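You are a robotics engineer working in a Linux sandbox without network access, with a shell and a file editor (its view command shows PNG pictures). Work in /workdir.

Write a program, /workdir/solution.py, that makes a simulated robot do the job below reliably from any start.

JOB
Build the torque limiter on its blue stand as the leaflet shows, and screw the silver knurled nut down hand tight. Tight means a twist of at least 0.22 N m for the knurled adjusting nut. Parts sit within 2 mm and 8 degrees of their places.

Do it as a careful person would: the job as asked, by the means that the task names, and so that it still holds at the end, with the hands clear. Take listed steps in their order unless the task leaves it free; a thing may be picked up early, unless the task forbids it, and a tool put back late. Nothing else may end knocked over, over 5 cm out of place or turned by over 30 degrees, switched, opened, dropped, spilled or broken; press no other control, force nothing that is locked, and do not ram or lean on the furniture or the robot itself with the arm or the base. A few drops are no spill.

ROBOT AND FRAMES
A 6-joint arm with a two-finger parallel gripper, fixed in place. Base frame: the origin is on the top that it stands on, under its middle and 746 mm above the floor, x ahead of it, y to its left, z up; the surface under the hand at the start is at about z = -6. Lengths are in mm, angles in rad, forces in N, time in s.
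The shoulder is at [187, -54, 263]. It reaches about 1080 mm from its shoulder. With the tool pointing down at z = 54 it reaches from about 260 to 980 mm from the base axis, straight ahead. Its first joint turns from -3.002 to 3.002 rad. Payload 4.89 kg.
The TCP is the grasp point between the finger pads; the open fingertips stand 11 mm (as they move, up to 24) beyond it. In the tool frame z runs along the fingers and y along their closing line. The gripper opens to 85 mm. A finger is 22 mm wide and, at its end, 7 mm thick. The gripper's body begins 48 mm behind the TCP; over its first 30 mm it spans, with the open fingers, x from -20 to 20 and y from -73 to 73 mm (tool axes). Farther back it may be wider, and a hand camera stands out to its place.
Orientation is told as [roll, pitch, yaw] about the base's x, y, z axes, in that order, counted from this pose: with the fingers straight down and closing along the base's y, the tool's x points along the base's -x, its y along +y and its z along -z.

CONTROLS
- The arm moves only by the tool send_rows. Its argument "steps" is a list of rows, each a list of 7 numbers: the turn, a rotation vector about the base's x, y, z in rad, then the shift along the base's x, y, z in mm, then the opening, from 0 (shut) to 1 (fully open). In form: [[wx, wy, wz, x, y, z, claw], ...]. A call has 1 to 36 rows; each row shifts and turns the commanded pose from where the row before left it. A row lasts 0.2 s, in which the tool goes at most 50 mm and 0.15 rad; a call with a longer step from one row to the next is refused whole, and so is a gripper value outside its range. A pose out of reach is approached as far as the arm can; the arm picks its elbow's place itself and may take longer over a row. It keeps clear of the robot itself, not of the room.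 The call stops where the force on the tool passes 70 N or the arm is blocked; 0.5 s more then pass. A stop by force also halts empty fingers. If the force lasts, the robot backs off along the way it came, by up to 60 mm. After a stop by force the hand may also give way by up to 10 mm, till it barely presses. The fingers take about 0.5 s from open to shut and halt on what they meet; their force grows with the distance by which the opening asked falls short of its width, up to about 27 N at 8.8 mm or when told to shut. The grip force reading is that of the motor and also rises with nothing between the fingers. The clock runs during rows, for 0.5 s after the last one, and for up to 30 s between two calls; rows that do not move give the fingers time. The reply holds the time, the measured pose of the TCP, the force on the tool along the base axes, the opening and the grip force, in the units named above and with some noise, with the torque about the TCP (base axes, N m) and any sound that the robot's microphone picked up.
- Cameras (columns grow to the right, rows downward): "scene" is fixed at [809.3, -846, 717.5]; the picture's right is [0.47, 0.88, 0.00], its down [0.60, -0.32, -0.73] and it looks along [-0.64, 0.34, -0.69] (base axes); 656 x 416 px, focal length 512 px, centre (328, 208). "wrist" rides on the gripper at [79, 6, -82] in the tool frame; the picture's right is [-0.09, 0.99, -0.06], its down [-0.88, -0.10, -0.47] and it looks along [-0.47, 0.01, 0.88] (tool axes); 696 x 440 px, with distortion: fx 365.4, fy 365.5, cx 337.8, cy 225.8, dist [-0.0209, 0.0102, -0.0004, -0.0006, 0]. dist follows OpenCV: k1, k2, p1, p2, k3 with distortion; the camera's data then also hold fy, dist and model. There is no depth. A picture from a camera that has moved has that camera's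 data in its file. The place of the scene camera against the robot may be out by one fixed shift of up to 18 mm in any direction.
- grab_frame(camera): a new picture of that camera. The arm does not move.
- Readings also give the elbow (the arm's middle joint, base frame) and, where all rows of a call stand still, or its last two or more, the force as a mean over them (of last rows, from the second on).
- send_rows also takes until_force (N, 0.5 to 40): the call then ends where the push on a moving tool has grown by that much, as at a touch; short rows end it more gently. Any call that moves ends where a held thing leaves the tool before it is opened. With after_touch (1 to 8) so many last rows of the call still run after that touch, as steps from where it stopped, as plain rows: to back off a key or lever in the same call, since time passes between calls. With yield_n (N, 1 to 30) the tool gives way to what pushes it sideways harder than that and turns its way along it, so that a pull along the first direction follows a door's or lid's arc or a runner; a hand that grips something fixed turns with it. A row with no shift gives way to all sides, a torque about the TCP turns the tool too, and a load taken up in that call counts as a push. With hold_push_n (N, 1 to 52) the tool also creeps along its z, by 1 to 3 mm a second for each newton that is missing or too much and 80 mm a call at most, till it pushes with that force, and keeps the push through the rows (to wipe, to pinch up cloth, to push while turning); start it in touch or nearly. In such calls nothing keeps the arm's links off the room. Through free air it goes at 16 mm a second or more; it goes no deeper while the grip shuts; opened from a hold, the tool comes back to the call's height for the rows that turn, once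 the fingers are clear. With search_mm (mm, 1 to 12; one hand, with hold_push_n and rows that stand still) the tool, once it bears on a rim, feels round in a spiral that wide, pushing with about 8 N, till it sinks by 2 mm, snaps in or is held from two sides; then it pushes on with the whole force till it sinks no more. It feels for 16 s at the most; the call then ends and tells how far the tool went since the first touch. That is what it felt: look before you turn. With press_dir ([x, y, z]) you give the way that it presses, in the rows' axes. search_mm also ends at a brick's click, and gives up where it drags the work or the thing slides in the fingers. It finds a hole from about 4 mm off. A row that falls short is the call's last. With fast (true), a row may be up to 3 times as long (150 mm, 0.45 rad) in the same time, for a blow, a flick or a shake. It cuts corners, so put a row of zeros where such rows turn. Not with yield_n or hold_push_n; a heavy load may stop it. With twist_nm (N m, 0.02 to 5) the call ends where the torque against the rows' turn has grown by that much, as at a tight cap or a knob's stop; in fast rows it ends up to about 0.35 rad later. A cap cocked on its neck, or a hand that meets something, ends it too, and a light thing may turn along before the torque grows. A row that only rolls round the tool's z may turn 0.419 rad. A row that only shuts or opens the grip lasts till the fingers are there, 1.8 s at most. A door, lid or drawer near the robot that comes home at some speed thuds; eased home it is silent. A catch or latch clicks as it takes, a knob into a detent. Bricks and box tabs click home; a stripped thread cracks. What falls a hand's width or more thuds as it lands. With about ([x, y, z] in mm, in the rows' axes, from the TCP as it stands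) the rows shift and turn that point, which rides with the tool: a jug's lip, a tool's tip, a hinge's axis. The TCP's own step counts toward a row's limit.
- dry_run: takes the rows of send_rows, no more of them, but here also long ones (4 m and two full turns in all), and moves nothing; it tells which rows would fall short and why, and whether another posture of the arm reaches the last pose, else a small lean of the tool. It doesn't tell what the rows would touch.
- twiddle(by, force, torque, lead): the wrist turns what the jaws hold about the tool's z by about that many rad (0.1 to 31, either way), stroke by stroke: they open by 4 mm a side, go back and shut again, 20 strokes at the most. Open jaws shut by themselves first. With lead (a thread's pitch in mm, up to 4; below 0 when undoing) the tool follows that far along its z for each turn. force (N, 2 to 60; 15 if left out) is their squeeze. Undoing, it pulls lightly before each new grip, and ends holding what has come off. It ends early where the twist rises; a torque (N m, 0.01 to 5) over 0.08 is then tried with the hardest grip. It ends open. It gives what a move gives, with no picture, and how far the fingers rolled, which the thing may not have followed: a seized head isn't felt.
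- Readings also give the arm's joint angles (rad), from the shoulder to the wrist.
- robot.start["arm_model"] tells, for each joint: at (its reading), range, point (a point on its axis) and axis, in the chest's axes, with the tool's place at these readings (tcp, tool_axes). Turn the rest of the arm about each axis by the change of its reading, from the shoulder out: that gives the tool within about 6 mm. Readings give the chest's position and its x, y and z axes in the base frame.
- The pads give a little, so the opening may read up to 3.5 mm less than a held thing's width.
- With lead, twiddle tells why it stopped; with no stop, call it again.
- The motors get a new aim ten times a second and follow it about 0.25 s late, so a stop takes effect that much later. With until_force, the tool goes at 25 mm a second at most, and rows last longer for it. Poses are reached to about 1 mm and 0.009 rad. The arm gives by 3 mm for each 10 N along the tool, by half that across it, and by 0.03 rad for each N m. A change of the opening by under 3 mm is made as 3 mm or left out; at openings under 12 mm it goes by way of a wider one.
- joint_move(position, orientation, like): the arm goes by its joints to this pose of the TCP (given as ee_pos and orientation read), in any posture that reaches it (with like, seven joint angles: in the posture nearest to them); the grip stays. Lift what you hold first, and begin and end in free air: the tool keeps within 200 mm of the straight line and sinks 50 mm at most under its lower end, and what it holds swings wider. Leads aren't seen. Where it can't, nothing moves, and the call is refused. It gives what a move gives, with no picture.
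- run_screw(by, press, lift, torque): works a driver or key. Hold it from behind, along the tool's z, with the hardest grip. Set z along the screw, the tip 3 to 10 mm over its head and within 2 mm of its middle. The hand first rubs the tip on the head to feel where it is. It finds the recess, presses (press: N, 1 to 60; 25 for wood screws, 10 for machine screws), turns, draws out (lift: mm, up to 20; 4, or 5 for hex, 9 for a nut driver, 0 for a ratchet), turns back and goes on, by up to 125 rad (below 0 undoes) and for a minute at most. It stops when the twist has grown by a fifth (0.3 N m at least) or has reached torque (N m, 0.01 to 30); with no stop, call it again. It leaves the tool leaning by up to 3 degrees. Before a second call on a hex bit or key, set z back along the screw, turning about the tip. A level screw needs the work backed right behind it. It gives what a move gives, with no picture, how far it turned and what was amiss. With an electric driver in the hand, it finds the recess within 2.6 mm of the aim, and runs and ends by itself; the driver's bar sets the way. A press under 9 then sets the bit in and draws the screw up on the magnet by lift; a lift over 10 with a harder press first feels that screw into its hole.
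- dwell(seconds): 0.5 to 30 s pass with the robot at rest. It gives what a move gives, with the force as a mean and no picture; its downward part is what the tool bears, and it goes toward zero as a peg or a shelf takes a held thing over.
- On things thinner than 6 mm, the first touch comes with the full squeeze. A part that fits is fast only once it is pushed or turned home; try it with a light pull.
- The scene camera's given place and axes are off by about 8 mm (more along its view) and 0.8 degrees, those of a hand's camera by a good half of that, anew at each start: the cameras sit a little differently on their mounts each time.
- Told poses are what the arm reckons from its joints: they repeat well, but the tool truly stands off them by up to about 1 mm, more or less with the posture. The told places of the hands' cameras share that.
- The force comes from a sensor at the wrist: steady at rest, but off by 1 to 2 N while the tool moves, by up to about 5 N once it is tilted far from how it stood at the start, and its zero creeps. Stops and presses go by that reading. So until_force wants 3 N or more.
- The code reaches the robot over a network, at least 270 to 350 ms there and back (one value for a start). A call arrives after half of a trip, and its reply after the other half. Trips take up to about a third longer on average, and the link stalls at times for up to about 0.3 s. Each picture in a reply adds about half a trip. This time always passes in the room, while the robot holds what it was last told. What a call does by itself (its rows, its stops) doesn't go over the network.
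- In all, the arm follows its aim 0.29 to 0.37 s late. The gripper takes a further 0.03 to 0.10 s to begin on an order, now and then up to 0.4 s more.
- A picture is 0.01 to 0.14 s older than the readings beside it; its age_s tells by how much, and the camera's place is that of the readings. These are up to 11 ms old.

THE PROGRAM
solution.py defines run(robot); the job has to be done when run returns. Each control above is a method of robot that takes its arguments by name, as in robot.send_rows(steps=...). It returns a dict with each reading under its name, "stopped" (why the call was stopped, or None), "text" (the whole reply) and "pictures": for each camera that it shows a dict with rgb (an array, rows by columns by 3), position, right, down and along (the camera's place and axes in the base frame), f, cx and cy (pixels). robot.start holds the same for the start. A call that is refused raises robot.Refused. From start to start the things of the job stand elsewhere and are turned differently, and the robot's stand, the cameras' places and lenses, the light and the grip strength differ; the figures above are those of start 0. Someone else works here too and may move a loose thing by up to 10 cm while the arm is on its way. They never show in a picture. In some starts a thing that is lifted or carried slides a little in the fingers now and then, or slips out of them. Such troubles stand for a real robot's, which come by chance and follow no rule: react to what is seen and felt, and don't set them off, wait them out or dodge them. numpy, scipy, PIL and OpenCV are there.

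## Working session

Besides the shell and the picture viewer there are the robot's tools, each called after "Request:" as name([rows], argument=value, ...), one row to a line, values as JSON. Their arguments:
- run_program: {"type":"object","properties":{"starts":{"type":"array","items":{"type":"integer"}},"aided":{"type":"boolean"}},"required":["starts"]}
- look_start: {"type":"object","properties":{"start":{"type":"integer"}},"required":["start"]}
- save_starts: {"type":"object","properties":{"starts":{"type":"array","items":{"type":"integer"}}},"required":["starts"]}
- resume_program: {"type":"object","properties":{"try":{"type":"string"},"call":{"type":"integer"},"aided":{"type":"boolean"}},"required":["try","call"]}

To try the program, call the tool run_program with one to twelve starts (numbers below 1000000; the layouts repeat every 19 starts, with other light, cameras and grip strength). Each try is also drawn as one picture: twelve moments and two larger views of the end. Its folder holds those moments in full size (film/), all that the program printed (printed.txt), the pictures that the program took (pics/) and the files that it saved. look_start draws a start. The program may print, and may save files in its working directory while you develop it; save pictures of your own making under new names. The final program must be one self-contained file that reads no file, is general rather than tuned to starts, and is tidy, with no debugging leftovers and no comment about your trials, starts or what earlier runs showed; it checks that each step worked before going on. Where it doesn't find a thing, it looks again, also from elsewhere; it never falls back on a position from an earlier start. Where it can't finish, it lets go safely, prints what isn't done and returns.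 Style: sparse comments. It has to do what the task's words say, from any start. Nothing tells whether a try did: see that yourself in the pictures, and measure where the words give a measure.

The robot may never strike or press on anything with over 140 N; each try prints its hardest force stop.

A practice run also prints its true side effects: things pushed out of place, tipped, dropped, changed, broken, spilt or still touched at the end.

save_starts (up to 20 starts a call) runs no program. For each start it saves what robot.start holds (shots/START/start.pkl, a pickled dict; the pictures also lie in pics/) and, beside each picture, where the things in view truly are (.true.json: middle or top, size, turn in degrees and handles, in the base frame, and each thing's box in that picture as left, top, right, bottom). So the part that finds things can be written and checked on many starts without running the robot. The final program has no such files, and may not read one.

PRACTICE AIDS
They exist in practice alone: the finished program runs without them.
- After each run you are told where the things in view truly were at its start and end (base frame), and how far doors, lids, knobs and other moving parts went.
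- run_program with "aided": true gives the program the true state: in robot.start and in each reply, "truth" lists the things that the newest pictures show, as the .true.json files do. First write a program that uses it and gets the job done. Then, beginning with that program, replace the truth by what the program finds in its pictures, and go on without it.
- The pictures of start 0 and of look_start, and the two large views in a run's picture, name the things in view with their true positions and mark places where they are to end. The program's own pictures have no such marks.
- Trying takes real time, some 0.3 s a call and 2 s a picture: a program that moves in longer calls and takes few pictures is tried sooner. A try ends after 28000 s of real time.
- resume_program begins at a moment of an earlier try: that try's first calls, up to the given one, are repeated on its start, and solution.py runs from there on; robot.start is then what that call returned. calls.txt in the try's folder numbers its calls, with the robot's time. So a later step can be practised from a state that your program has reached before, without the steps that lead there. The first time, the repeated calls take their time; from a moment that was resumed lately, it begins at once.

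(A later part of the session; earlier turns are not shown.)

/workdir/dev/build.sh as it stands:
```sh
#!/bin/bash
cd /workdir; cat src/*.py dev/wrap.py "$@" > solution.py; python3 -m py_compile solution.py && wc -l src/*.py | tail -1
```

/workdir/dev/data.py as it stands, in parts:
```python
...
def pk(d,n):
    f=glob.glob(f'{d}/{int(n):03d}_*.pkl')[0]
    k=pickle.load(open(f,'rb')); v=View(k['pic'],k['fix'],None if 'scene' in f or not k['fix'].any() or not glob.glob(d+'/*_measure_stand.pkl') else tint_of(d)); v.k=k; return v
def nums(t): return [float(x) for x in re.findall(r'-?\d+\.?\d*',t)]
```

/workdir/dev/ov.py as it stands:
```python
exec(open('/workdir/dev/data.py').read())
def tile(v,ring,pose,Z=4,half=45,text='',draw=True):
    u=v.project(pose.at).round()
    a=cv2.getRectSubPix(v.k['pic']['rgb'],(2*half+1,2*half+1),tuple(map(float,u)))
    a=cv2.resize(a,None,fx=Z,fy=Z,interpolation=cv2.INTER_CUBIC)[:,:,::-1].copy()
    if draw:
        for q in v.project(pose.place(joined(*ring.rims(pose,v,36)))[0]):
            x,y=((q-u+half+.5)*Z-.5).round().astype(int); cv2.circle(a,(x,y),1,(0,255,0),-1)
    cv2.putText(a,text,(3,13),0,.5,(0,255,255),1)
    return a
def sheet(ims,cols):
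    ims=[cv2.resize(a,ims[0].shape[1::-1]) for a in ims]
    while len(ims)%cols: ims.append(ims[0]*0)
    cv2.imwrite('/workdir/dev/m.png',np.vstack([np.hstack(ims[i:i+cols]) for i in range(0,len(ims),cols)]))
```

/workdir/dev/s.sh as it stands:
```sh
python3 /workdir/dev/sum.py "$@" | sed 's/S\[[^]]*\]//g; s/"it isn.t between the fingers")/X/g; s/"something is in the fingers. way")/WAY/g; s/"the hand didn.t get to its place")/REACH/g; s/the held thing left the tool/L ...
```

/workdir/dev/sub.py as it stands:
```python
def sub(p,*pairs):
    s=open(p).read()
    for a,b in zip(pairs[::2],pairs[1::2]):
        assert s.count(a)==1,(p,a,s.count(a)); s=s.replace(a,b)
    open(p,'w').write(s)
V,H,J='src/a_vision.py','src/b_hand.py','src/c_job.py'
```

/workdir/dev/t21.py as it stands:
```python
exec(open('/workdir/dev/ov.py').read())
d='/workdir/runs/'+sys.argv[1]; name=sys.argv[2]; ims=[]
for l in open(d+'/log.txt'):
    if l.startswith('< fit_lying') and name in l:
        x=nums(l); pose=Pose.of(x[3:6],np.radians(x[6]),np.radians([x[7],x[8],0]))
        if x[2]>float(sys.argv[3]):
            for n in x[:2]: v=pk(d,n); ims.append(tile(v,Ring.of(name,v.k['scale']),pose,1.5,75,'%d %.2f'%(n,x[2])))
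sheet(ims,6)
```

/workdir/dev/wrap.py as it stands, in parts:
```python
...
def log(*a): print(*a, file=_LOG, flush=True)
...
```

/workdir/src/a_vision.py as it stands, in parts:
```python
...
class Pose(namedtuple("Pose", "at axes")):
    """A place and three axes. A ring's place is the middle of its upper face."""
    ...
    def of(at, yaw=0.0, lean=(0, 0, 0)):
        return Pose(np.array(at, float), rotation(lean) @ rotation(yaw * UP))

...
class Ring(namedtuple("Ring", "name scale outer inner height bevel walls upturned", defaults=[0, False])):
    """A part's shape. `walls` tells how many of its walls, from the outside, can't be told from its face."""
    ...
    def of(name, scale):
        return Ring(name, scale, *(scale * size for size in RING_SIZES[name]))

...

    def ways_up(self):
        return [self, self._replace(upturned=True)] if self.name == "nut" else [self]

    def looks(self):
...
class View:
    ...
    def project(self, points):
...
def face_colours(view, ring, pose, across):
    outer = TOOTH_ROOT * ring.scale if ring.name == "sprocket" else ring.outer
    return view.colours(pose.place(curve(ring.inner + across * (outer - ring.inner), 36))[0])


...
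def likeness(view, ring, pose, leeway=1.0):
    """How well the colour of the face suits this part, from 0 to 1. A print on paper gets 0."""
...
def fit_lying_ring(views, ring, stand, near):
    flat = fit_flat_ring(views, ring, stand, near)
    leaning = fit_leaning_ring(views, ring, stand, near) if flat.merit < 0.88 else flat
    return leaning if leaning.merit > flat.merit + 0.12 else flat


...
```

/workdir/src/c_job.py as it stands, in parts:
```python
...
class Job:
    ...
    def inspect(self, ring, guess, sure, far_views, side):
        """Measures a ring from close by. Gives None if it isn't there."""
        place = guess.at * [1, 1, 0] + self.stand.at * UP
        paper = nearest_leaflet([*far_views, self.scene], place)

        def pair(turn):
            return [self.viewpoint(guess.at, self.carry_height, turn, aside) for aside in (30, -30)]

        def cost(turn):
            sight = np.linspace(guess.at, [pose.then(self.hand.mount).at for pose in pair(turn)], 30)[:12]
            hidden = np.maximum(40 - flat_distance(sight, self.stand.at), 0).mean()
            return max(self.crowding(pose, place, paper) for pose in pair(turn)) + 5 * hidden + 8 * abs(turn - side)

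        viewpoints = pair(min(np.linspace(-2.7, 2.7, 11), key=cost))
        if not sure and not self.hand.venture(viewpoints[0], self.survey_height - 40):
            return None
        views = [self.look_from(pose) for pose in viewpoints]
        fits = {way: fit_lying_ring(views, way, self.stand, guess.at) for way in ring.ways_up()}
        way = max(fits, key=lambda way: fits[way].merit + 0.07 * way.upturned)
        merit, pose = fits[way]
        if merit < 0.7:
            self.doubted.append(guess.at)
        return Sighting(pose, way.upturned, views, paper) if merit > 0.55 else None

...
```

Request:
run_program(starts=[0,3,6,10,12,17], aided=true)

```text
start 0: the program ran to its end; ended at 119 s after 54 calls; force stops 0; side effects: none; picture: runs/031_start0/film.png
truly, at the start (base frame, mm): limiter stand middle [174.0, -526.0, 34.0], turned -176.0 degrees; friction lining middle [406.0, -602.0, 20.0], turned -40.0 degrees; bronze centre bush middle [471.0, -666.0, 21.0], turned -32.0 degrees; plate sprocket middle [343.0, -666.0, 21.0], turned -45.0 degrees; friction lining middle [406.0, -730.0, 20.0], turned 155.0 degrees; pressure plate middle [279.0, -733.0, 21.0], turned -32.0 degrees; knurled adjusting nut middle [110.0, -666.0, 2.0], turned 91.0 degrees; coupling stand middle [24.0, -415.0, 43.0], turned 138.0 degrees; upper coupling hub middle [-92.0, -307.0, 24.0], turned 138.0 degrees; coupling leaflet middle [-284.0, -528.0, 128.0], turned 139.0 degrees; new spider middle [-34.0, -243.0, 14.0], turned 138.0 degrees; scrap tray middle [-208.0, -366.0, 7.0], turned 138.0 degrees; parts board middle [-97.0, -244.0, 4.0], turned 138.0 degrees; cracked spider middle [-101.0, -172.0, 14.0], turned 138.0 degrees; limiter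 leaflet middle [82.0, -859.0, 128.0], turned 137.0 degrees
truly, at the end (base frame, mm): limiter stand middle [174.0, -526.0, 34.0], turned -176.0 degrees; friction lining middle [406.0, -602.0, 20.0], turned -40.0 degrees; bronze centre bush middle [471.0, -666.0, 21.0], turned -32.0 degrees; plate sprocket middle [343.0, -666.0, 21.0], turned -45.0 degrees; friction lining middle [406.0, -730.0, 20.0], turned 155.0 degrees; pressure plate middle [279.0, -733.0, 21.0], turned -32.0 degrees; knurled adjusting nut middle [104.0, -667.0, 2.0], turned 89.0 degrees; limiter leaflet middle [82.0, -859.0, 128.0], turned 137.0 degrees; coupling stand middle [24.0, -415.0, 43.0], turned 138.0 degrees; parts board middle [375.0, -698.0, 7.0], turned 135.0 degrees; coupling leaflet middle [-284.0, -528.0, 128.0], turned 139.0 degrees; upper coupling hub middle [-92.0, -307.0, 24.0], turned 138.0 degrees
seen upturned False tilt 0 truth [(0, [-75.0, -135.0, 8.0])]
The nut has to be taken again: stopped in row 3: the held thing left the tool; the commanded pose is now the measured one
seen upturned False tilt 0 truth [(0, [-81.0, -135.0, 8.0])]
Not finished: test over. Still to be fitted: nut.

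start 3: the program ran to its end; ended at 284 s after 129 calls; force stops 0; side effects: none; picture: runs/031_start3/film.png
truly, at the start (base frame, mm): limiter stand middle [113.0, 828.0, 38.0], turned -129.0 degrees; friction lining middle [-41.0, 611.0, 24.0], turned 89.0 degrees; bronze centre bush middle [148.0, 519.0, 24.0], turned -91.0 degrees; plate sprocket middle [51.0, 612.0, 25.0], turned -113.0 degrees; friction lining middle [53.0, 517.0, 24.0], turned -107.0 degrees; pressure plate middle [147.0, 614.0, 25.0], turned 125.0 degrees; knurled adjusting nut middle [232.0, 578.0, 5.0], turned -161.0 degrees; parts board middle [53.0, 565.0, 10.0], turned 91.0 degrees
truly, at the end (base frame, mm): limiter stand middle [113.0, 828.0, 38.0], turned -129.0 degrees; friction lining middle [-41.0, 611.0, 24.0], turned 89.0 degrees; bronze centre bush middle [148.0, 519.0, 24.0], turned -91.0 degrees; plate sprocket middle [51.0, 612.0, 25.0], turned -113.0 degrees; friction lining middle [53.0, 517.0, 24.0], turned -107.0 degrees; pressure plate middle [147.0, 614.0, 25.0], turned 125.0 degrees; knurled adjusting nut middle [107.0, 756.0, 26.0], turned -148.0 degrees; parts board middle [53.0, 565.0, 10.0], turned 91.0 degrees; coupling stand middle [-10.0, 1004.0, 46.0], turned 66.0 degrees; limiter leaflet middle [-225.0, 642.0, 122.0], turned 95.0 degrees; new spider middle [86.0, 1196.0, 17.0], turned 97.0 degrees
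seen upturned False tilt 0 truth [(0, [-118.0, -249.0, 9.0])]
The nut has to be taken again: it lay upside down and was turned over
seen upturned True tilt 0 truth []
The nut has to be taken again: it lay upside down and was turned over
seen upturned False tilt 0 truth [(0, [-59.0, -40.0, 30.0])]
Not finished: test over. Still to be fitted: nut.

start 6: the program ran to its end; ended at 269 s after 131 calls; force stops 0; side effects: none; picture: runs/031_start6/film.png
truly, at the start (base frame, mm): limiter stand middle [618.0, -668.0, 40.0], turned 24.0 degrees; friction lining middle [568.0, -528.0, 26.0], turned -86.0 degrees; bronze centre bush middle [359.0, -523.0, 27.0], turned -78.0 degrees; plate sprocket middle [483.0, -567.0, 27.0], turned 119.0 degrees; friction lining middle [399.0, -606.0, 26.0], turned 123.0 degrees; pressure plate middle [444.0, -483.0, 27.0], turned 163.0 degrees; knurled adjusting nut middle [646.0, -532.0, 8.0], turned 145.0 degrees; wooden mallet middle [421.0, -290.0, 31.0], turned 43.0 degrees; parts board middle [463.0, -524.0, 13.0], turned -64.0 degrees; lid middle [346.0, 10.0, 162.0], turned -14.0 degrees; limiter leaflet middle [737.0, -405.0, 129.0], turned -44.0 degrees; bench oil can middle [346.0, 10.0, 85.0], turned -14.0 degrees
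truly, at the end (base frame, mm): limiter stand middle [618.0, -668.0, 40.0], turned 24.0 degrees; friction lining middle [568.0, -528.0, 26.0], turned -86.0 degrees; bronze centre bush middle [359.0, -523.0, 27.0], turned -78.0 degrees; plate sprocket middle [483.0, -567.0, 27.0], turned 119.0 degrees; friction lining middle [399.0, -606.0, 26.0], turned 123.0 degrees; pressure plate middle [444.0, -483.0, 27.0], turned 163.0 degrees; knurled adjusting nut middle [547.0, -659.0, 28.0], turned 124.0 degrees; parts board middle [463.0, -524.0, 13.0], turned -64.0 degrees; coupling stand middle [774.0, -818.0, 50.0], turned -49.0 degrees; limiter leaflet middle [737.0, -405.0, 129.0], turned -44.0 degrees
seen upturned False tilt 0 truth [(0, [82.0, 112.0, 9.0])]
The nut has to be taken again: it lay upside down and was turned over
seen upturned True tilt 0 truth [(180, [-61.0, 38.0, 29.0])]
The nut has to be taken again: it lay upside down and was turned over
seen upturned False tilt 0 truth [(0, [-61.0, 38.0, 29.0])]
Not finished: test over. Still to be fitted: nut.

start 10: the program ran to its end; ended at 99 s after 47 calls; force stops 0; side effects: none; picture: runs/031_start10/film.png
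truly, at the start (base frame, mm): limiter stand middle [494.0, -107.0, 35.0], turned 158.0 degrees; friction lining middle [633.0, -37.0, 22.0], turned 39.0 degrees; bronze centre bush middle [701.0, 14.0, 23.0], turned 39.0 degrees; plate sprocket middle [684.0, -104.0, 23.0], turned -128.0 degrees; friction lining middle [734.0, -173.0, 22.0], turned 42.0 degrees; pressure plate middle [751.0, -53.0, 23.0], turned 70.0 degrees; knurled adjusting nut middle [617.0, -268.0, 5.0], turned 13.0 degrees; coupling leaflet middle [242.0, -528.0, 131.0], turned -168.0 degrees; coupling stand middle [302.0, -219.0, 46.0], turned -168.0 degrees; limiter leaflet middle [703.0, -417.0, 131.0], turned -169.0 degrees; upper coupling hub middle [144.0, -250.0, 28.0], turned -168.0 degrees; scrap tray middle [128.0, -381.0, 10.0], turned -168.0 degrees; new spider middle [126.0, -170.0, 17.0], turned -168.0 degrees
truly, at the end (base frame, mm): limiter stand middle [494.0, -107.0, 35.0], turned 158.0 degrees; friction lining middle [633.0, -37.0, 22.0], turned 39.0 degrees; bronze centre bush middle [701.0, 14.0, 23.0], turned 39.0 degrees; plate sprocket middle [684.0, -104.0, 23.0], turned -128.0 degrees; friction lining middle [734.0, -173.0, 22.0], turned 42.0 degrees; pressure plate middle [751.0, -53.0, 23.0], turned 70.0 degrees; knurled adjusting nut middle [669.0, -278.0, 5.0], turned 11.0 degrees; limiter leaflet middle [703.0, -417.0, 131.0], turned -169.0 degrees; parts board middle [717.0, -78.0, 10.0], turned -143.0 degrees; wooden mallet middle [977.0, -285.0, 30.0], turned -80.0 degrees; coupling stand middle [302.0, -219.0, 46.0], turned -168.0 degrees
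seen upturned False tilt 0 truth [(0, [-173.0, 106.0, 7.0])]
The nut has to be taken again: it isn't between the fingers
seen upturned False tilt 0 truth [(0, [-225.0, 96.0, 7.0])]
Not finished: test over. Still to be fitted: nut.

start 12: the program ran to its end; ended at 153 s after 70 calls; force stops 0; side effects: none; picture: runs/031_start12/film.png
truly, at the start (base frame, mm): limiter stand middle [471.0, -107.0, 31.0], turned -40.0 degrees; friction lining middle [672.0, -191.0, 18.0], turned 170.0 degrees; bronze centre bush middle [767.0, -22.0, 19.0], turned 171.0 degrees; plate sprocket middle [676.0, -106.0, 19.0], turned 18.0 degrees; friction lining middle [764.0, -110.0, 18.0], turned 175.0 degrees; pressure plate middle [680.0, -19.0, 19.0], turned -149.0 degrees; knurled adjusting nut middle [546.0, -317.0, 1.0], turned 96.0 degrees; coupling stand middle [298.0, -268.0, 44.0], turned 175.0 degrees; upper coupling hub middle [117.0, -282.0, 22.0], turned -171.0 degrees; coupling leaflet middle [197.0, -564.0, 122.0], turned -171.0 degrees; new spider middle [103.0, -198.0, 13.0], turned -171.0 degrees; scrap tray middle [91.0, -410.0, 6.0], turned -171.0 degrees; parts board middle [65.0, -247.0, 3.0], turned -171.0 degrees; limiter leaflet middle [664.0, -461.0, 122.0], turned -168.0 degrees
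truly, at the end (base frame, mm): limiter stand middle [471.0, -107.0, 31.0], turned -40.0 degrees; friction lining middle [672.0, -189.0, 18.0], turned 170.0 degrees; bronze centre bush middle [768.0, -21.0, 19.0], turned 172.0 degrees; plate sprocket middle [676.0, -104.0, 19.0], turned 18.0 degrees; friction lining middle [764.0, -109.0, 18.0], turned 174.0 degrees; pressure plate middle [459.0, -62.0, 15.0], turned 5.0 degrees; knurled adjusting nut middle [546.0, -317.0, 1.0], turned 96.0 degrees; coupling stand middle [298.0, -268.0, 44.0], turned 175.0 degrees; parts board middle [720.0, -105.0, 6.0], turned 177.0 degrees; new spider middle [103.0, -198.0, 13.0], turned -171.0 degrees; upper coupling hub middle [117.0, -282.0, 22.0], turned -171.0 degrees; limiter leaflet middle [664.0, -461.0, 122.0], turned -168.0 degrees
seen upturned False tilt 7 truth [(0, [-194.0, 111.0, 8.0])]
The nut has to be taken again: it isn't between the fingers
seen upturned False tilt 8 truth [(0, [-194.0, 111.0, 8.0])]
Not finished: test over. Still to be fitted: nut.

start 17: the program ran to its end; ended at 261 s after 130 calls; force stops 0; side effects: none; picture: runs/031_start17/film.png
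truly, at the start (base frame, mm): limiter stand middle [909.0, 52.0, 32.0], turned -142.0 degrees; friction lining middle [714.0, -95.0, 20.0], turned 178.0 degrees; bronze centre bush middle [630.0, -102.0, 21.0], turned 8.0 degrees; plate sprocket middle [706.0, -10.0, 21.0], turned -170.0 degrees; friction lining middle [698.0, 71.0, 20.0], turned -173.0 degrees; pressure plate middle [623.0, -18.0, 21.0], turned -132.0 degrees; knurled adjusting nut middle [708.0, -173.0, 3.0], turned -111.0 degrees; parts board middle [664.0, -14.0, 8.0], turned 5.0 degrees
truly, at the end (base frame, mm): limiter stand middle [909.0, 52.0, 32.0], turned -142.0 degrees; friction lining middle [714.0, -95.0, 20.0], turned 178.0 degrees; bronze centre bush middle [630.0, -102.0, 21.0], turned 8.0 degrees; friction lining middle [698.0, 71.0, 20.0], turned -173.0 degrees; knurled adjusting nut middle [890.0, -4.0, 22.0], turned -69.0 degrees; coupling stand middle [1096.0, 78.0, 45.0], turned 14.0 degrees; parts board middle [664.0, -14.0, 8.0], turned 5.0 degrees; limiter leaflet middle [702.0, 276.0, 126.0], turned 13.0 degrees; upper coupling hub middle [1249.0, 116.0, 27.0], turned 14.0 degrees; new spider middle [1271.0, 30.0, 17.0], turned 14.0 degrees
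seen upturned False tilt 0 truth [(0, [-296.0, -54.0, 7.0])]
The nut has to be taken again: it lay upside down and was turned over
seen upturned True tilt 0 truth [(180, [-50.0, -33.0, 26.0])]
The nut has to be taken again: it lay upside down and was turned over
seen upturned False tilt 0 truth [(0, [-49.0, -33.0, 26.0])]
Not finished: test over. Still to be fitted: nut.
```

```bash
cd /workdir && dev/s.sh 031; grep "^[<>] \(fit_\|inspect\|find\)" runs/031_start12/log.txt | cut -c1-140; sed -n '/^> turn_over/,/^! pick/p' runs/031_start6/log.txt | head -42 | cut -c1-175; python3 dev/t21.py 031_start12 nut 0.5
```

```text
0 L0 cal1.01,0.98 | nut i 70 check_stand:'row 3: LEFT i 71 pick:'test over') 89s
10 L10 cal0.92,0.97 | nut i 71 close_on:X i 71 pick:'test over') 86s
12 L12 cal0.96,0.97 | nut i 50 close_on:X i 50 pick:'test over') 121s
17 L17 cal0.93,0.97 | nut i 75 pick:'it lay upside down and was turned over') i 95 pick:'it lay upside down and was turned over') i 72 pick:'test over') 191s
3 L3 cal1.05,0.95 | nut i 68 pick:'it lay upside down and was turned over') i 90 pick:'it lay upside down and was turned over') i 63 pick:'test over') 215s
6 L6 cal1.04,0.98 | nut i 62 pick:'it lay upside down and was turned over') i 89 pick:'it lay upside down and was turned over') i 64 pick:'test over') 196s
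> find  nut #19
< fit_flat_ring [V8, V9] nut = [0.82, P([681.4 -18.2  20.2] y-9.3 l[0. 0.])]
< fit_flat_ring [V8, V9] nut = [0.41, P([ 679.2 -102.9   20.2] y2.2 l[0. 0.])]
< fit_flat_ring [V8, V9] nut = [0.00, P([770.1 -20.7   8.7] y-0.8 l[0. 0.])]
< fit_flat_ring [V8, V9] nut = [0.00, P([ 761.3 -196.6    8.7] y-4.1 l[0. 0.])]
< fit_flat_ring [V8, V9] nut = [0.16, P([1185.2  179.5    8.7] y0.0 l[0. 0.])]
< fit_flat_ring [V8, V9] nut = [0.22, P([ 931.4 -268.3   20.2] y0.0 l[0. 0.])]
< fit_flat_ring [V8, V9] nut = [0.00, P([721.1 -95.    8.7] y0.0 l[0. 0.])]
< fit_flat_ring [V9, V8] nut = [0.82, P([681.4 -18.2  20.2] y-9.5 l[0. 0.])]
< fit_flat_ring [V9, V8] nut = [0.42, P([ 678.8 -102.7   20.2] y1.1 l[0. 0.])]
< fit_flat_ring [V9, V8] nut = [0.00, P([770.  -20.6   8.7] y-1.1 l[0. 0.])]
< fit_flat_ring [V9, V8] nut = [0.00, P([ 546.  -315.8    8.7] y0.0 l[0. 0.])]
< fit_flat_ring [V9, V8] nut = [0.00, P([ 761.3 -196.6    8.7] y-4.2 l[0. 0.])]
< fit_flat_ring [V9, V8] nut = [0.39, P([ 656.  -438.8   20.2] y-0.0 l[0. 0.])]
< fit_flat_ring [V9, V8] nut = [0.16, P([1126.5   70.4   31.7] y-0.0 l[0. 0.])]
> inspect  nut P([681.4 -18.2  20.2] y-9.3 l[0. 0.]) True [V8, V9] 0 #24
< fit_flat_ring [V10, V11] nut = [0.65, P([681.1 -17.9  20.2] y-0.3 l[0. 0.])]
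< fit_leaning_ring [V10, V11] nut = [0.77, P([679.3 -18.2  22.4] y3.2 l[-2.9 -6.8])]
< fit_lying_ring [V10, V11] nut = [0.77, P([679.3 -18.2  22.4] y3.2 l[-2.9 -6.8])]
< fit_flat_ring [V10, V11] nut = [0.50, P([677.2 -17.4  31.7] y0.0 l[0. 0.])]
< fit_leaning_ring [V10, V11] nut = [0.55, P([678.5 -17.9  26.8] y2.1 l[-5.1 -4.1])]
< fit_lying_ring [V10, V11] nut = [0.50, P([677.2 -17.4  31.7] y0.0 l[0. 0.])]
< inspect = [P([679.3 -18.2  22.4] y3.2 l[-2.9 -6.8]), False, [V10, V11], [649.39 217.83  -6.67]]
< find = [P([679.3 -18.2  22.4] y3.2 l[-2.9 -6.8]), False, [V10, V11], [649.39 217.83  -6.67]]
> find  nut #58
< fit_flat_ring [V13, V14] nut = [0.64, P([ 544.9 -316.7    8.7] y0.1 l[0. 0.])]
< fit_flat_ring [V13, V14] nut = [0.82, P([454.8 -62.5  27.9] y-0.0 l[0. 0.])]
< fit_flat_ring [V13, V14] nut = [0.40, P([752.9 -20.6  31.7] y-0.3 l[0. 0.])]
< fit_flat_ring [V13, V14] nut = [0.36, P([663.4 -99.8  31.7] y-0.0 l[0. 0.])]
< fit_flat_ring [V13, V14] nut = [0.48, P([ 475.9 -110.4   27.9] y1.3 l[0. 0.])]
< fit_flat_ring [V13, V14] nut = [0.00, P([ 763.2 -197.7    8.7] y-19.5 l[0. 0.])]
< fit_flat_ring [V13, V14] nut = [0.44, P([679.3 -14.3  20.2] y0.0 l[0. 0.])]
< fit_flat_ring [V14, V13] nut = [0.82, P([454.8 -62.4  27.9] y-0.0 l[0. 0.])]
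< fit_flat_ring [V14, V13] nut = [0.36, P([ 528.4 -433.    20.2] y-0.0 l[0. 0.])]
< fit_flat_ring [V14, V13] nut = [0.49, P([ 475.9 -110.4   27.9] y0.2 l[0. 0.])]
< fit_flat_ring [V14, V13] nut = [0.40, P([752.9 -20.6  31.7] y-0.1 l[0. 0.])]
< fit_flat_ring [V14, V13] nut = [0.36, P([663.4 -99.8  31.7] y-0.0 l[0. 0.])]
< fit_flat_ring [V14, V13] nut = [0.44, P([679.3 -14.3  20.2] y-0.0 l[0. 0.])]
< fit_flat_ring [V14, V13] nut = [0.00, P([ 763.2 -197.5    8.7] y-25.8 l[0. 0.])]
> inspect  nut P([454.8 -62.5  27.9] y-0.0 l[0. 0.]) True [V13, V14] 0 #63
< fit_flat_ring [V15, V16] nut = [0.57, P([455.7 -60.1  27.9] y-9.6 l[0. 0.])]
< fit_leaning_ring [V15, V16] nut = [0.78, P([458.9 -62.   17.4] y-0.7 l[-2.1 -7.5])]
< fit_lying_ring [V15, V16] nut = [0.78, P([458.9 -62.   17.4] y-0.7 l[-2.1 -7.5])]
< fit_flat_ring [V15, V16] nut = [0.50, P([456.5 -60.7  27.9] y-1.6 l[0. 0.])]
< fit_leaning_ring [V15, V16] nut = [0.56, P([458.  -61.9  22.2] y1.2 l[-1.1 -5.3])]
< fit_lying_ring [V15, V16] nut = [0.50, P([456.5 -60.7  27.9] y-1.6 l[0. 0.])]
< inspect = [P([458.9 -62.   17.4] y-0.7 l[-2.1 -7.5]), False, [V15, V16], [402.77 177.53  -6.67]]
< find = [P([458.9 -62.   17.4] y-0.7 l[-2.1 -7.5]), False, [V15, V16], [402.77 177.53  -6.67]]
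> turn_over  nut #40
> check_stand  #40
     . 41 send [ 0.   0.  97.9] t 84.5 [646.9, -531.6, 137.7] [0.0, 0.0, -0.387] F [-0.6, 0.1, -1.2] [-0.01, -0.07, 0.0] o 42.8  
     . 42 send [  -0.  -167.4   -0.1] t 86.7 [646.3, -699.8, 138.0] [0.002, 0.0, -0.872] F [-0.7, 1.0, -1.5] [-0.15, -0.07, 0.02] o 42.8  
< rel stand 1.00 [-0.2 -0. ] 0.1
< follow_stand V12 P([ 618.  -667.8   -1.4] y24.7 l[0. 0.]) = [1.00, P([ 617.8 -667.8   -1.4] y24.7 l[0. 0.])]
< check_stand = V12
< nearest_leaflet [V12, V1] [ 617.97 -667.76   -1.4 ] = [ 701.97 -511.76   -1.4 ]
     . 44 send [-95.3  40.7  -0.2] t 91.5 [550.3, -659.2, 137.8] [0.002, 0.0, -2.976] F [-0.2, 0.7, -1.6] [-0.08, -0.02, 0.01] o 42.8  
     . 45 send [  0.2   0.2 -30.1] t 92.9 [550.4, -659.2, 107.6] [0.002, 0.0, -2.976] F [-0.3, 0.5, -1.6] [-0.07, -0.01, 0.02] o 42.8  
     . 46 send [  0.2   0.2 -61.8] u8 t 98.2 [550.8, -658.9, 47.1] [0.0, 0.0, -2.976] F [-0.6, 0.2, 0.0] [0.0, -0.06, 0.02] o 42.8  
     . 47 send [0. 0. 0.] t 99.8 [550.8, -658.9, 47.0] [0.0, 0.0, -2.976] F [-1.1, 0.2, 0.0] [-0.03, -0.15, 0.03] o 53.5  
     . 48 send [6.9 1.1 3.1] u10 t 101.4 [557.6, -657.8, 49.5] [-0.002, -0.398, -2.978] F [-0.7, 0.3, -0.9] [-0.07, -0.03, 0.01] o 54.0  
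> close_on  nut P([ 558.  -657.5   44.7] y-170.6 l[-3.7 22.6]) #48
     . 49 send [ 1.4  0.2 -0.6] u8 t 102.7 [559.3, -657.8, 49.3] [-0.003, -0.4, -2.978] F [-0.8, -0.3, -1.2] [-0.01, -0.04, -0.03] o 54.0  
     . 50 send [0.1 0.4 0. ] u20 t 103.9 [559.4, -657.9, 49.4] [-0.002, -0.398, -2.978] F [-0.7, -0.3, -1.0] [-0.01, -0.04, -0.02] o 54.0  
     . 51 send [0.  0.5 0. ] u20 t 105.1 [558.9, -656.7, 49.3] [-0.002, -0.398, -2.978] F [-0.5, 0.0, -2.0] [-0.05, 0.06, -0.01] o 54.0  
     . 52 send [ 0.4 -0.4  0. ] u20 t 106.3 [558.8, -656.7, 49.3] [-0.002, -0.398, -2.978] F [-0.5, -0.2, -1.4] [-0.02, 0.02, -0.02] o 54.0  
     . 53 send [ 0.4 -0.4  0. ] u20 t 107.6 [560.2, -657.4, 49.3] [-0.002, -0.398, -2.978] F [-0.7, -0.4, -1.1] [0.0, -0.03, -0.03] o 54.0  
     . 54 send [-1.9 -0.3 -4.7] u5 t 109.2 [558.3, -658.3, 44.6] [-0.002, -0.398, -2.978] F [-0.7, 0.2, -0.5] [-0.05, -0.04, 0.02] o 53.5  
     . 55 send [0. 0. 0.] t 111.0 [558.3, -658.3, 44.6] [-0.002, -0.398, -2.978] F [-0.3, -0.1, -0.6] [-0.05, -0.03, 0.01] o 42.8  
     . 56 send [-0.3 -0.  27.5] t 113.2 [558.0, -657.9, 72.0] [-0.003, -0.398, -2.978] F [-0.3, -0.4, -2.4] [0.0, 0.03, -0.05] o 42.8  
     . 57 send [-22.4  -3.6  -8. ] u10 t 116.5 [535.7, -661.3, 64.1] [0.0, 1.049, -2.977] F [0.7, -0.4, 0.0] [0.11, 0.23, 0.09] o 42.8  
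     . 58 send [  0.   0. -25.] u5 t 119.4 [535.1, -661.5, 50.3] [0.0, 1.049, -2.977] F [1.0, -0.7, 1.7] [0.14, 0.24, 0.12] o 42.8 row 10: F changed by as much as was as 
     . 59 send [0. 0. 0.] t 121.2 [535.1, -661.5, 50.3] [0.0, 1.049, -2.977] F [1.1, -0.9, 1.5] [0.13, 0.3, 0.16] o 54.0  
     . 60 send [22.4  3.7  8.3] u10 t 124.4 [557.6, -658.2, 59.7] [0.003, -0.396, -2.981] F [-0.7, 0.6, -0.6] [-0.09, -0.05, 0.02] o 54.0  
> close_on  nut P([ 558.  -657.5   54.6] y-170.6 l[-3.7 22.6]) #60
     . 61 send [ 1.4  0.2 -0.6] u8 t 125.7 [558.7, -657.7, 58.2] [0.003, -0.396, -2.981] F [-0.6, 0.0, -1.0] [-0.06, -0.03, 0.01] o 54.0  
     . 62 send [0.5 0.3 0. ] u20 t 126.9 [559.9, -657.6, 58.1] [0.003, -0.396, -2.981] F [-0.9, -0.3, -0.9] [-0.01, -0.07, 0.0] o 54.0  
     . 63 send [-0.3  0.3  0. ] u20 t 128.1 [559.4, -656.8, 58.2] [0.003, -0.396, -2.981] F [-0.6, -0.4, -1.4] [0.0, 0.01, -0.01] o 54.0  
     . 64 send [ 0.  -0.3  0. ] u20 t 129.3 [559.3, -656.8, 58.1] [0.003, -0.396, -2.981] F [-0.8, -0.5, -1.5] [0.0, -0.03, -0.01] o 54.0  
     . 65 send [ 0.1 -0.3  0. ] u20 t 130.6 [559.7, -657.8, 58.1] [0.003, -0.396, -2.981] F [-0.9, -0.1, -1.3] [-0.03, -0.03, -0.01] o 54.0  
     . 66 send [-1.5 -0.2 -3.6] u5 t 132.0 [558.1, -658.2, 55.4] [0.003, -0.396, -2.981] F [-0.9, 0.0, -0.9] [-0.03, -0.05, 0.02] o 54.0  
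     . 67 send [0. 0. 0.] t 133.8 [558.2, -658.1, 55.4] [0.003, -0.396, -2.981] F [-0.6, -0.7, -0.1] [0.03, -0.09, -0.01] o 42.8  
     . 68 send [-0.2  0.  16.5] t 135.6 [557.7, -658.0, 70.8] [0.003, -0.396, -2.981] F [-0.2, -0.3, -3.2] [-0.03, 0.1, -0.01] o 42.8  
     . 69 send [-22.3  -3.5  -7.6] u10 t 138.8 [535.8, -661.0, 63.6] [0.004, 1.049, -2.974] F [0.6, -0.2, -0.2] [0.08, 0.2, 0.04] o 42.8  
     . 70 send [  0.   0. -25.] u5 t 142.5 [535.2, -661.1, 40.2] [0.003, 1.051, -2.972] F [-0.9, 0.2, 3.7] [0.14, 0.07, 0.11] o 42.8  
     . 71 send [0. 0. 0.] t 144.3 [535.2, -660.9, 39.0] [0.005, 1.052, -2.97] F [-0.3, -0.2, 2.1] [0.1, 0.2, 0.09] o 53.2  
     . 72 send [15.4  2.6 69.1] t 146.9 [551.0, -658.7, 108.0] [0.002, 0.0, -2.976] F [0.3, 0.3, -1.0] [-0.05, 0.06, 0.0] o 53.2  
! pick Setback('it lay upside down and was turned over')
> turn_over  nut #92
> check_stand  #92
```

View /workdir/dev/m.png

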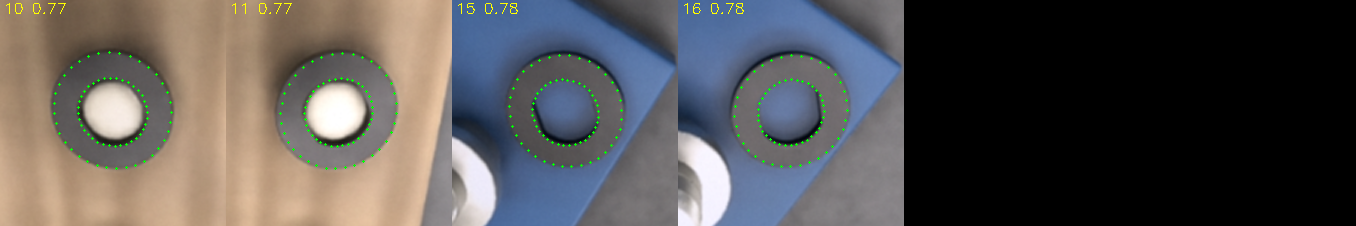

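```bash
cd /workdir && cat > dev/t26.py <<'EOF'
exec(open('/workdir/dev/ov.py').read())
from multiprocessing import Pool
jobs=[]
for d in sorted(glob.glob('/workdir/runs/01[2-9]_*')+glob.glob('/workdir/runs/02*')):
    try: L=open(d+'/log.txt').readlines()
    except: continue
    for l in L:
        for name in ('nut','plate'):
            if l.startswith('< fit_lying') and ' '+name in l:
                x=nums(l)
                if x[2]>0.55: jobs.append((d,int(x[0]),int(x[1]),name,np.array(x[3:6])))
def f(r):
    d,a,b,name,at=r
    vs=[pk(d,a),pk(d,b)]; s=vs[0].k['scale']; st=Pose(*vs[0].k['stand'])
    m={n:fit_lying_ring(vs,Ring.of(n,s),st,at).merit for n in ('nut','plate')}
    other='nut' if name=='plate' else 'plate'
    return '%s:%d %s %.2f other %.2f'%(d[-3:],a,name,m[name],m[other]), m[name]-m[other]
cv2.setNumThreads(1)
with Pool(2) as p: R=p.map(f,jobs)
print(len(R))
for t,x in sorted(R,key=lambda r:r[1])[:24]: print(t,'%.2f'%x)
EOF
time python3 dev/t26.py
```

```text
160
191:78 nut 0.92 other 0.79 0.13
153:34 plate 0.82 other 0.63 0.19
121:34 plate 0.90 other 0.70 0.20
134:34 plate 0.85 other 0.65 0.20
143:34 plate 0.84 other 0.64 0.20
124:44 plate 0.85 other 0.64 0.20
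125:34 plate 0.89 other 0.67 0.22
152:34 plate 0.87 other 0.64 0.23
184:42 plate 0.86 other 0.62 0.23
163:34 plate 0.91 other 0.68 0.23
162:44 plate 0.85 other 0.61 0.23
148:40 plate 0.86 other 0.62 0.24
144:34 plate 0.91 other 0.66 0.25
175:44 plate 0.93 other 0.68 0.25
146:35 plate 0.88 other 0.63 0.26
165:34 plate 0.87 other 0.61 0.26
191:60 nut 0.76 other 0.44 0.32
153:44 nut 0.84 other 0.41 0.43
179:49 plate 0.89 other 0.46 0.43
153:52 nut 0.83 other 0.39 0.44
153:68 nut 0.83 other 0.35 0.48
191:82 nut 0.94 other 0.39 0.55
128:46 nut 0.97 other 0.41 0.56
191:74 nut 0.98 other 0.41 0.56
real	5m12.678s
user	10m12.102s
sys	0m3.030s
```

```bash
cd /workdir && cat > /tmp/e.py <<'EOF'
exec(open('dev/sub.py').read())
sub(V,
'''    def ways_up(self):
        return [self, self._replace(upturned=True)] if self.name == "nut" else [self]
''','''    def lookalikes(self):
        """Itself and the shapes that could be mistaken for it."""
        plate, nut = (Ring.of(name, self.scale) for name in ("plate", "nut"))
        return [plate, nut, nut._replace(upturned=True)] if self in (plate, nut) else [self]
''')
sub(J,
'''        fits = {way: fit_lying_ring(views, way, self.stand, guess.at) for way in ring.ways_up()}
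        way = max(fits, key=lambda way: fits[way].merit + 0.07 * way.upturned)
        merit, pose = fits[way]
''','''        fits = {shape: fit_lying_ring(views, shape, self.stand, guess.at) for shape in ring.lookalikes()}
        shape = max(fits, key=lambda shape: fits[shape].merit + 0.07 * shape.upturned)
        merit, pose = fits[shape].merit * (shape.name == ring.name), fits[shape].pose
''','way.upturned, views','shape.upturned, views')
EOF
python3 /tmp/e.py; cat > /tmp/t.py <<'EOF'
exec(open('/workdir/dev/ov.py').read())
d='/workdir/runs/031_start12'; ims=[]
for n in (8,9,13,14):
    v=pk(d,n); r=Ring.of('nut',v.k['scale']); p=Pose.of([546,-316,8.7])
    print(n,v.project(p.at),np.median(face_colours(v,r,p,.55),0),likeness(v,r,p))
    ims.append(cv2.resize(v.k['pic']['rgb'][:,:,::-1],None,fx=.6,fy=.6))
sheet(ims,2)
EOF
python3 /tmp/t.py
```

```text
8 [-19.1    1.65] [0.03 0.03 0.03] False
9 [89.69 -0.76] [0.69 0.68 0.65] False
13 [102.2 263. ] [1.36 1.33 1.27] True
14 [175.09 264.08] [0.69 0.68 0.65] False
```

View /workdir/dev/m.png

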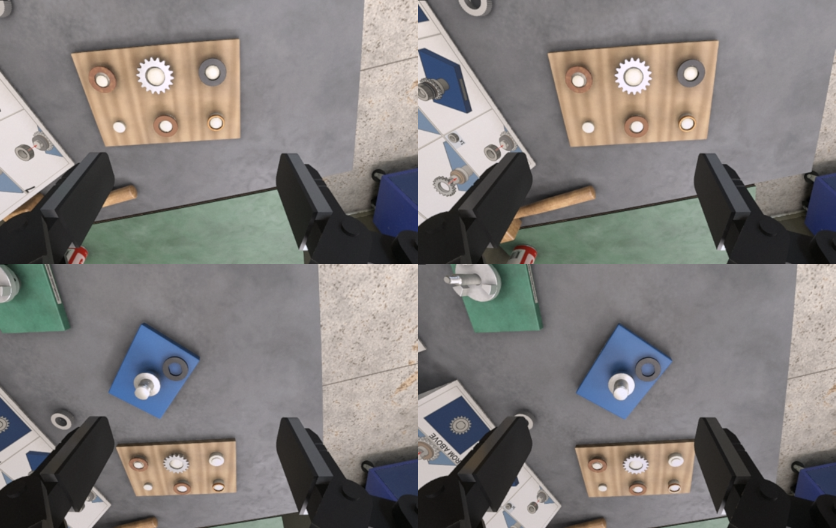

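```bash
cd /workdir && cat > dev/h_flip.py <<'EOF'

_F = dict(n=0)
_find = Job.find
def find(self, ring):
    s = _find(self, ring)
    if ring.name != 'nut': return s
    log('HOOKseen%d' % s.upturned)
    return s._replace(upturned=True) if _F['n'] == 0 else s
Job.find = find
_turn = Job.turn_over
def turn_over(self, nut):
    _turn(self, nut); _F['n'] += 1
Job.turn_over = turn_over
EOF
dev/build.sh dev/h_flip.py; cat dev/sum.py
```

```text
 1187 total
import sys,re,glob
for d in sorted(sum([glob.glob(f'/workdir/runs/{a}*') for a in sys.argv[1:]],[])):
    L=open(d+'/log.txt').read().split('\n'); s=int(d.split('start')[1]); o=[]; cur=''
    num=lambda t:[float(x) for x in re.findall(r'-?\d+\.?\d*',t)]
    for l in L:
        if l.startswith('< calibrate'): o.append('cal'+l[-12:-1].replace(' ',''))
        elif l.startswith('> add'): o.append('| '+l.split()[2][:3])
        elif l.startswith('> inspect'): o.append('i')
        elif l.startswith('< fit_lying_ring'): m=num(l.split('=')[1])
        elif l.startswith('< find ='): o.append('%.0f'%(100*m[0])+(' T%.0f'%(m[5]**2+m[6]**2)**.5 if m[5] or m[6] else ''))
        elif l.startswith('> carry'): p=num(l[l.index('P('):])
        elif l.startswith('< fit_held_ring'):
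            h=num(l.split('=')[1]); o.append('h%.0f'%(100*h[0])+('(%.1f %.1f %.1f p%.0f)'%(h[1]-p[0],h[2],h[3]-p[2],h[6]) if max(abs(h[1]-p[0]),abs(h[3]-p[2]),abs(h[6]))>2 else ''))
        elif l.startswith('< rel put_on'): o.append('L%.1f'%num(l)[0])
        elif l.startswith('< rel press_on'): o.append('E%.1f'%num(l)[0])
        elif l.startswith('> spot_stand') and o: o.append('SPOT')
        elif l.startswith('> work') or l.startswith('> put_down') or l.startswith('> take_off') or l.startswith('> grip_on_shaft'): o.append(l.split()[1].upper())
        elif l.startswith('!'):
            t=l.split(' ',2)[2]
            if t!=cur: o.append('!!'+l.split()[1]+':'+re.sub(r'stopped in |the force on the tool |; the comm.*','',t[8:])[:42])
            cur=t; continue
        elif l.startswith('< rel stand'):
            x=num(l)
            if x[0]<.75 or (x[1]**2+x[2]**2)**.5>.7: o.append('S'+str(x))
        elif ' twid ' in l: o.append('tw'+('!' if 'twist' in l else ''))
        elif 'Traceback' in l: o.append('CRASH')
        elif 'thud' in l: o.append('THUD')
        elif l.startswith('HOOK'): o.append(l)
        elif l.startswith('real time'): o.append('%.0fs'%num(l)[0])
        cur=''
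    print(s,'L%d'%(s%19),' '.join(o))
```

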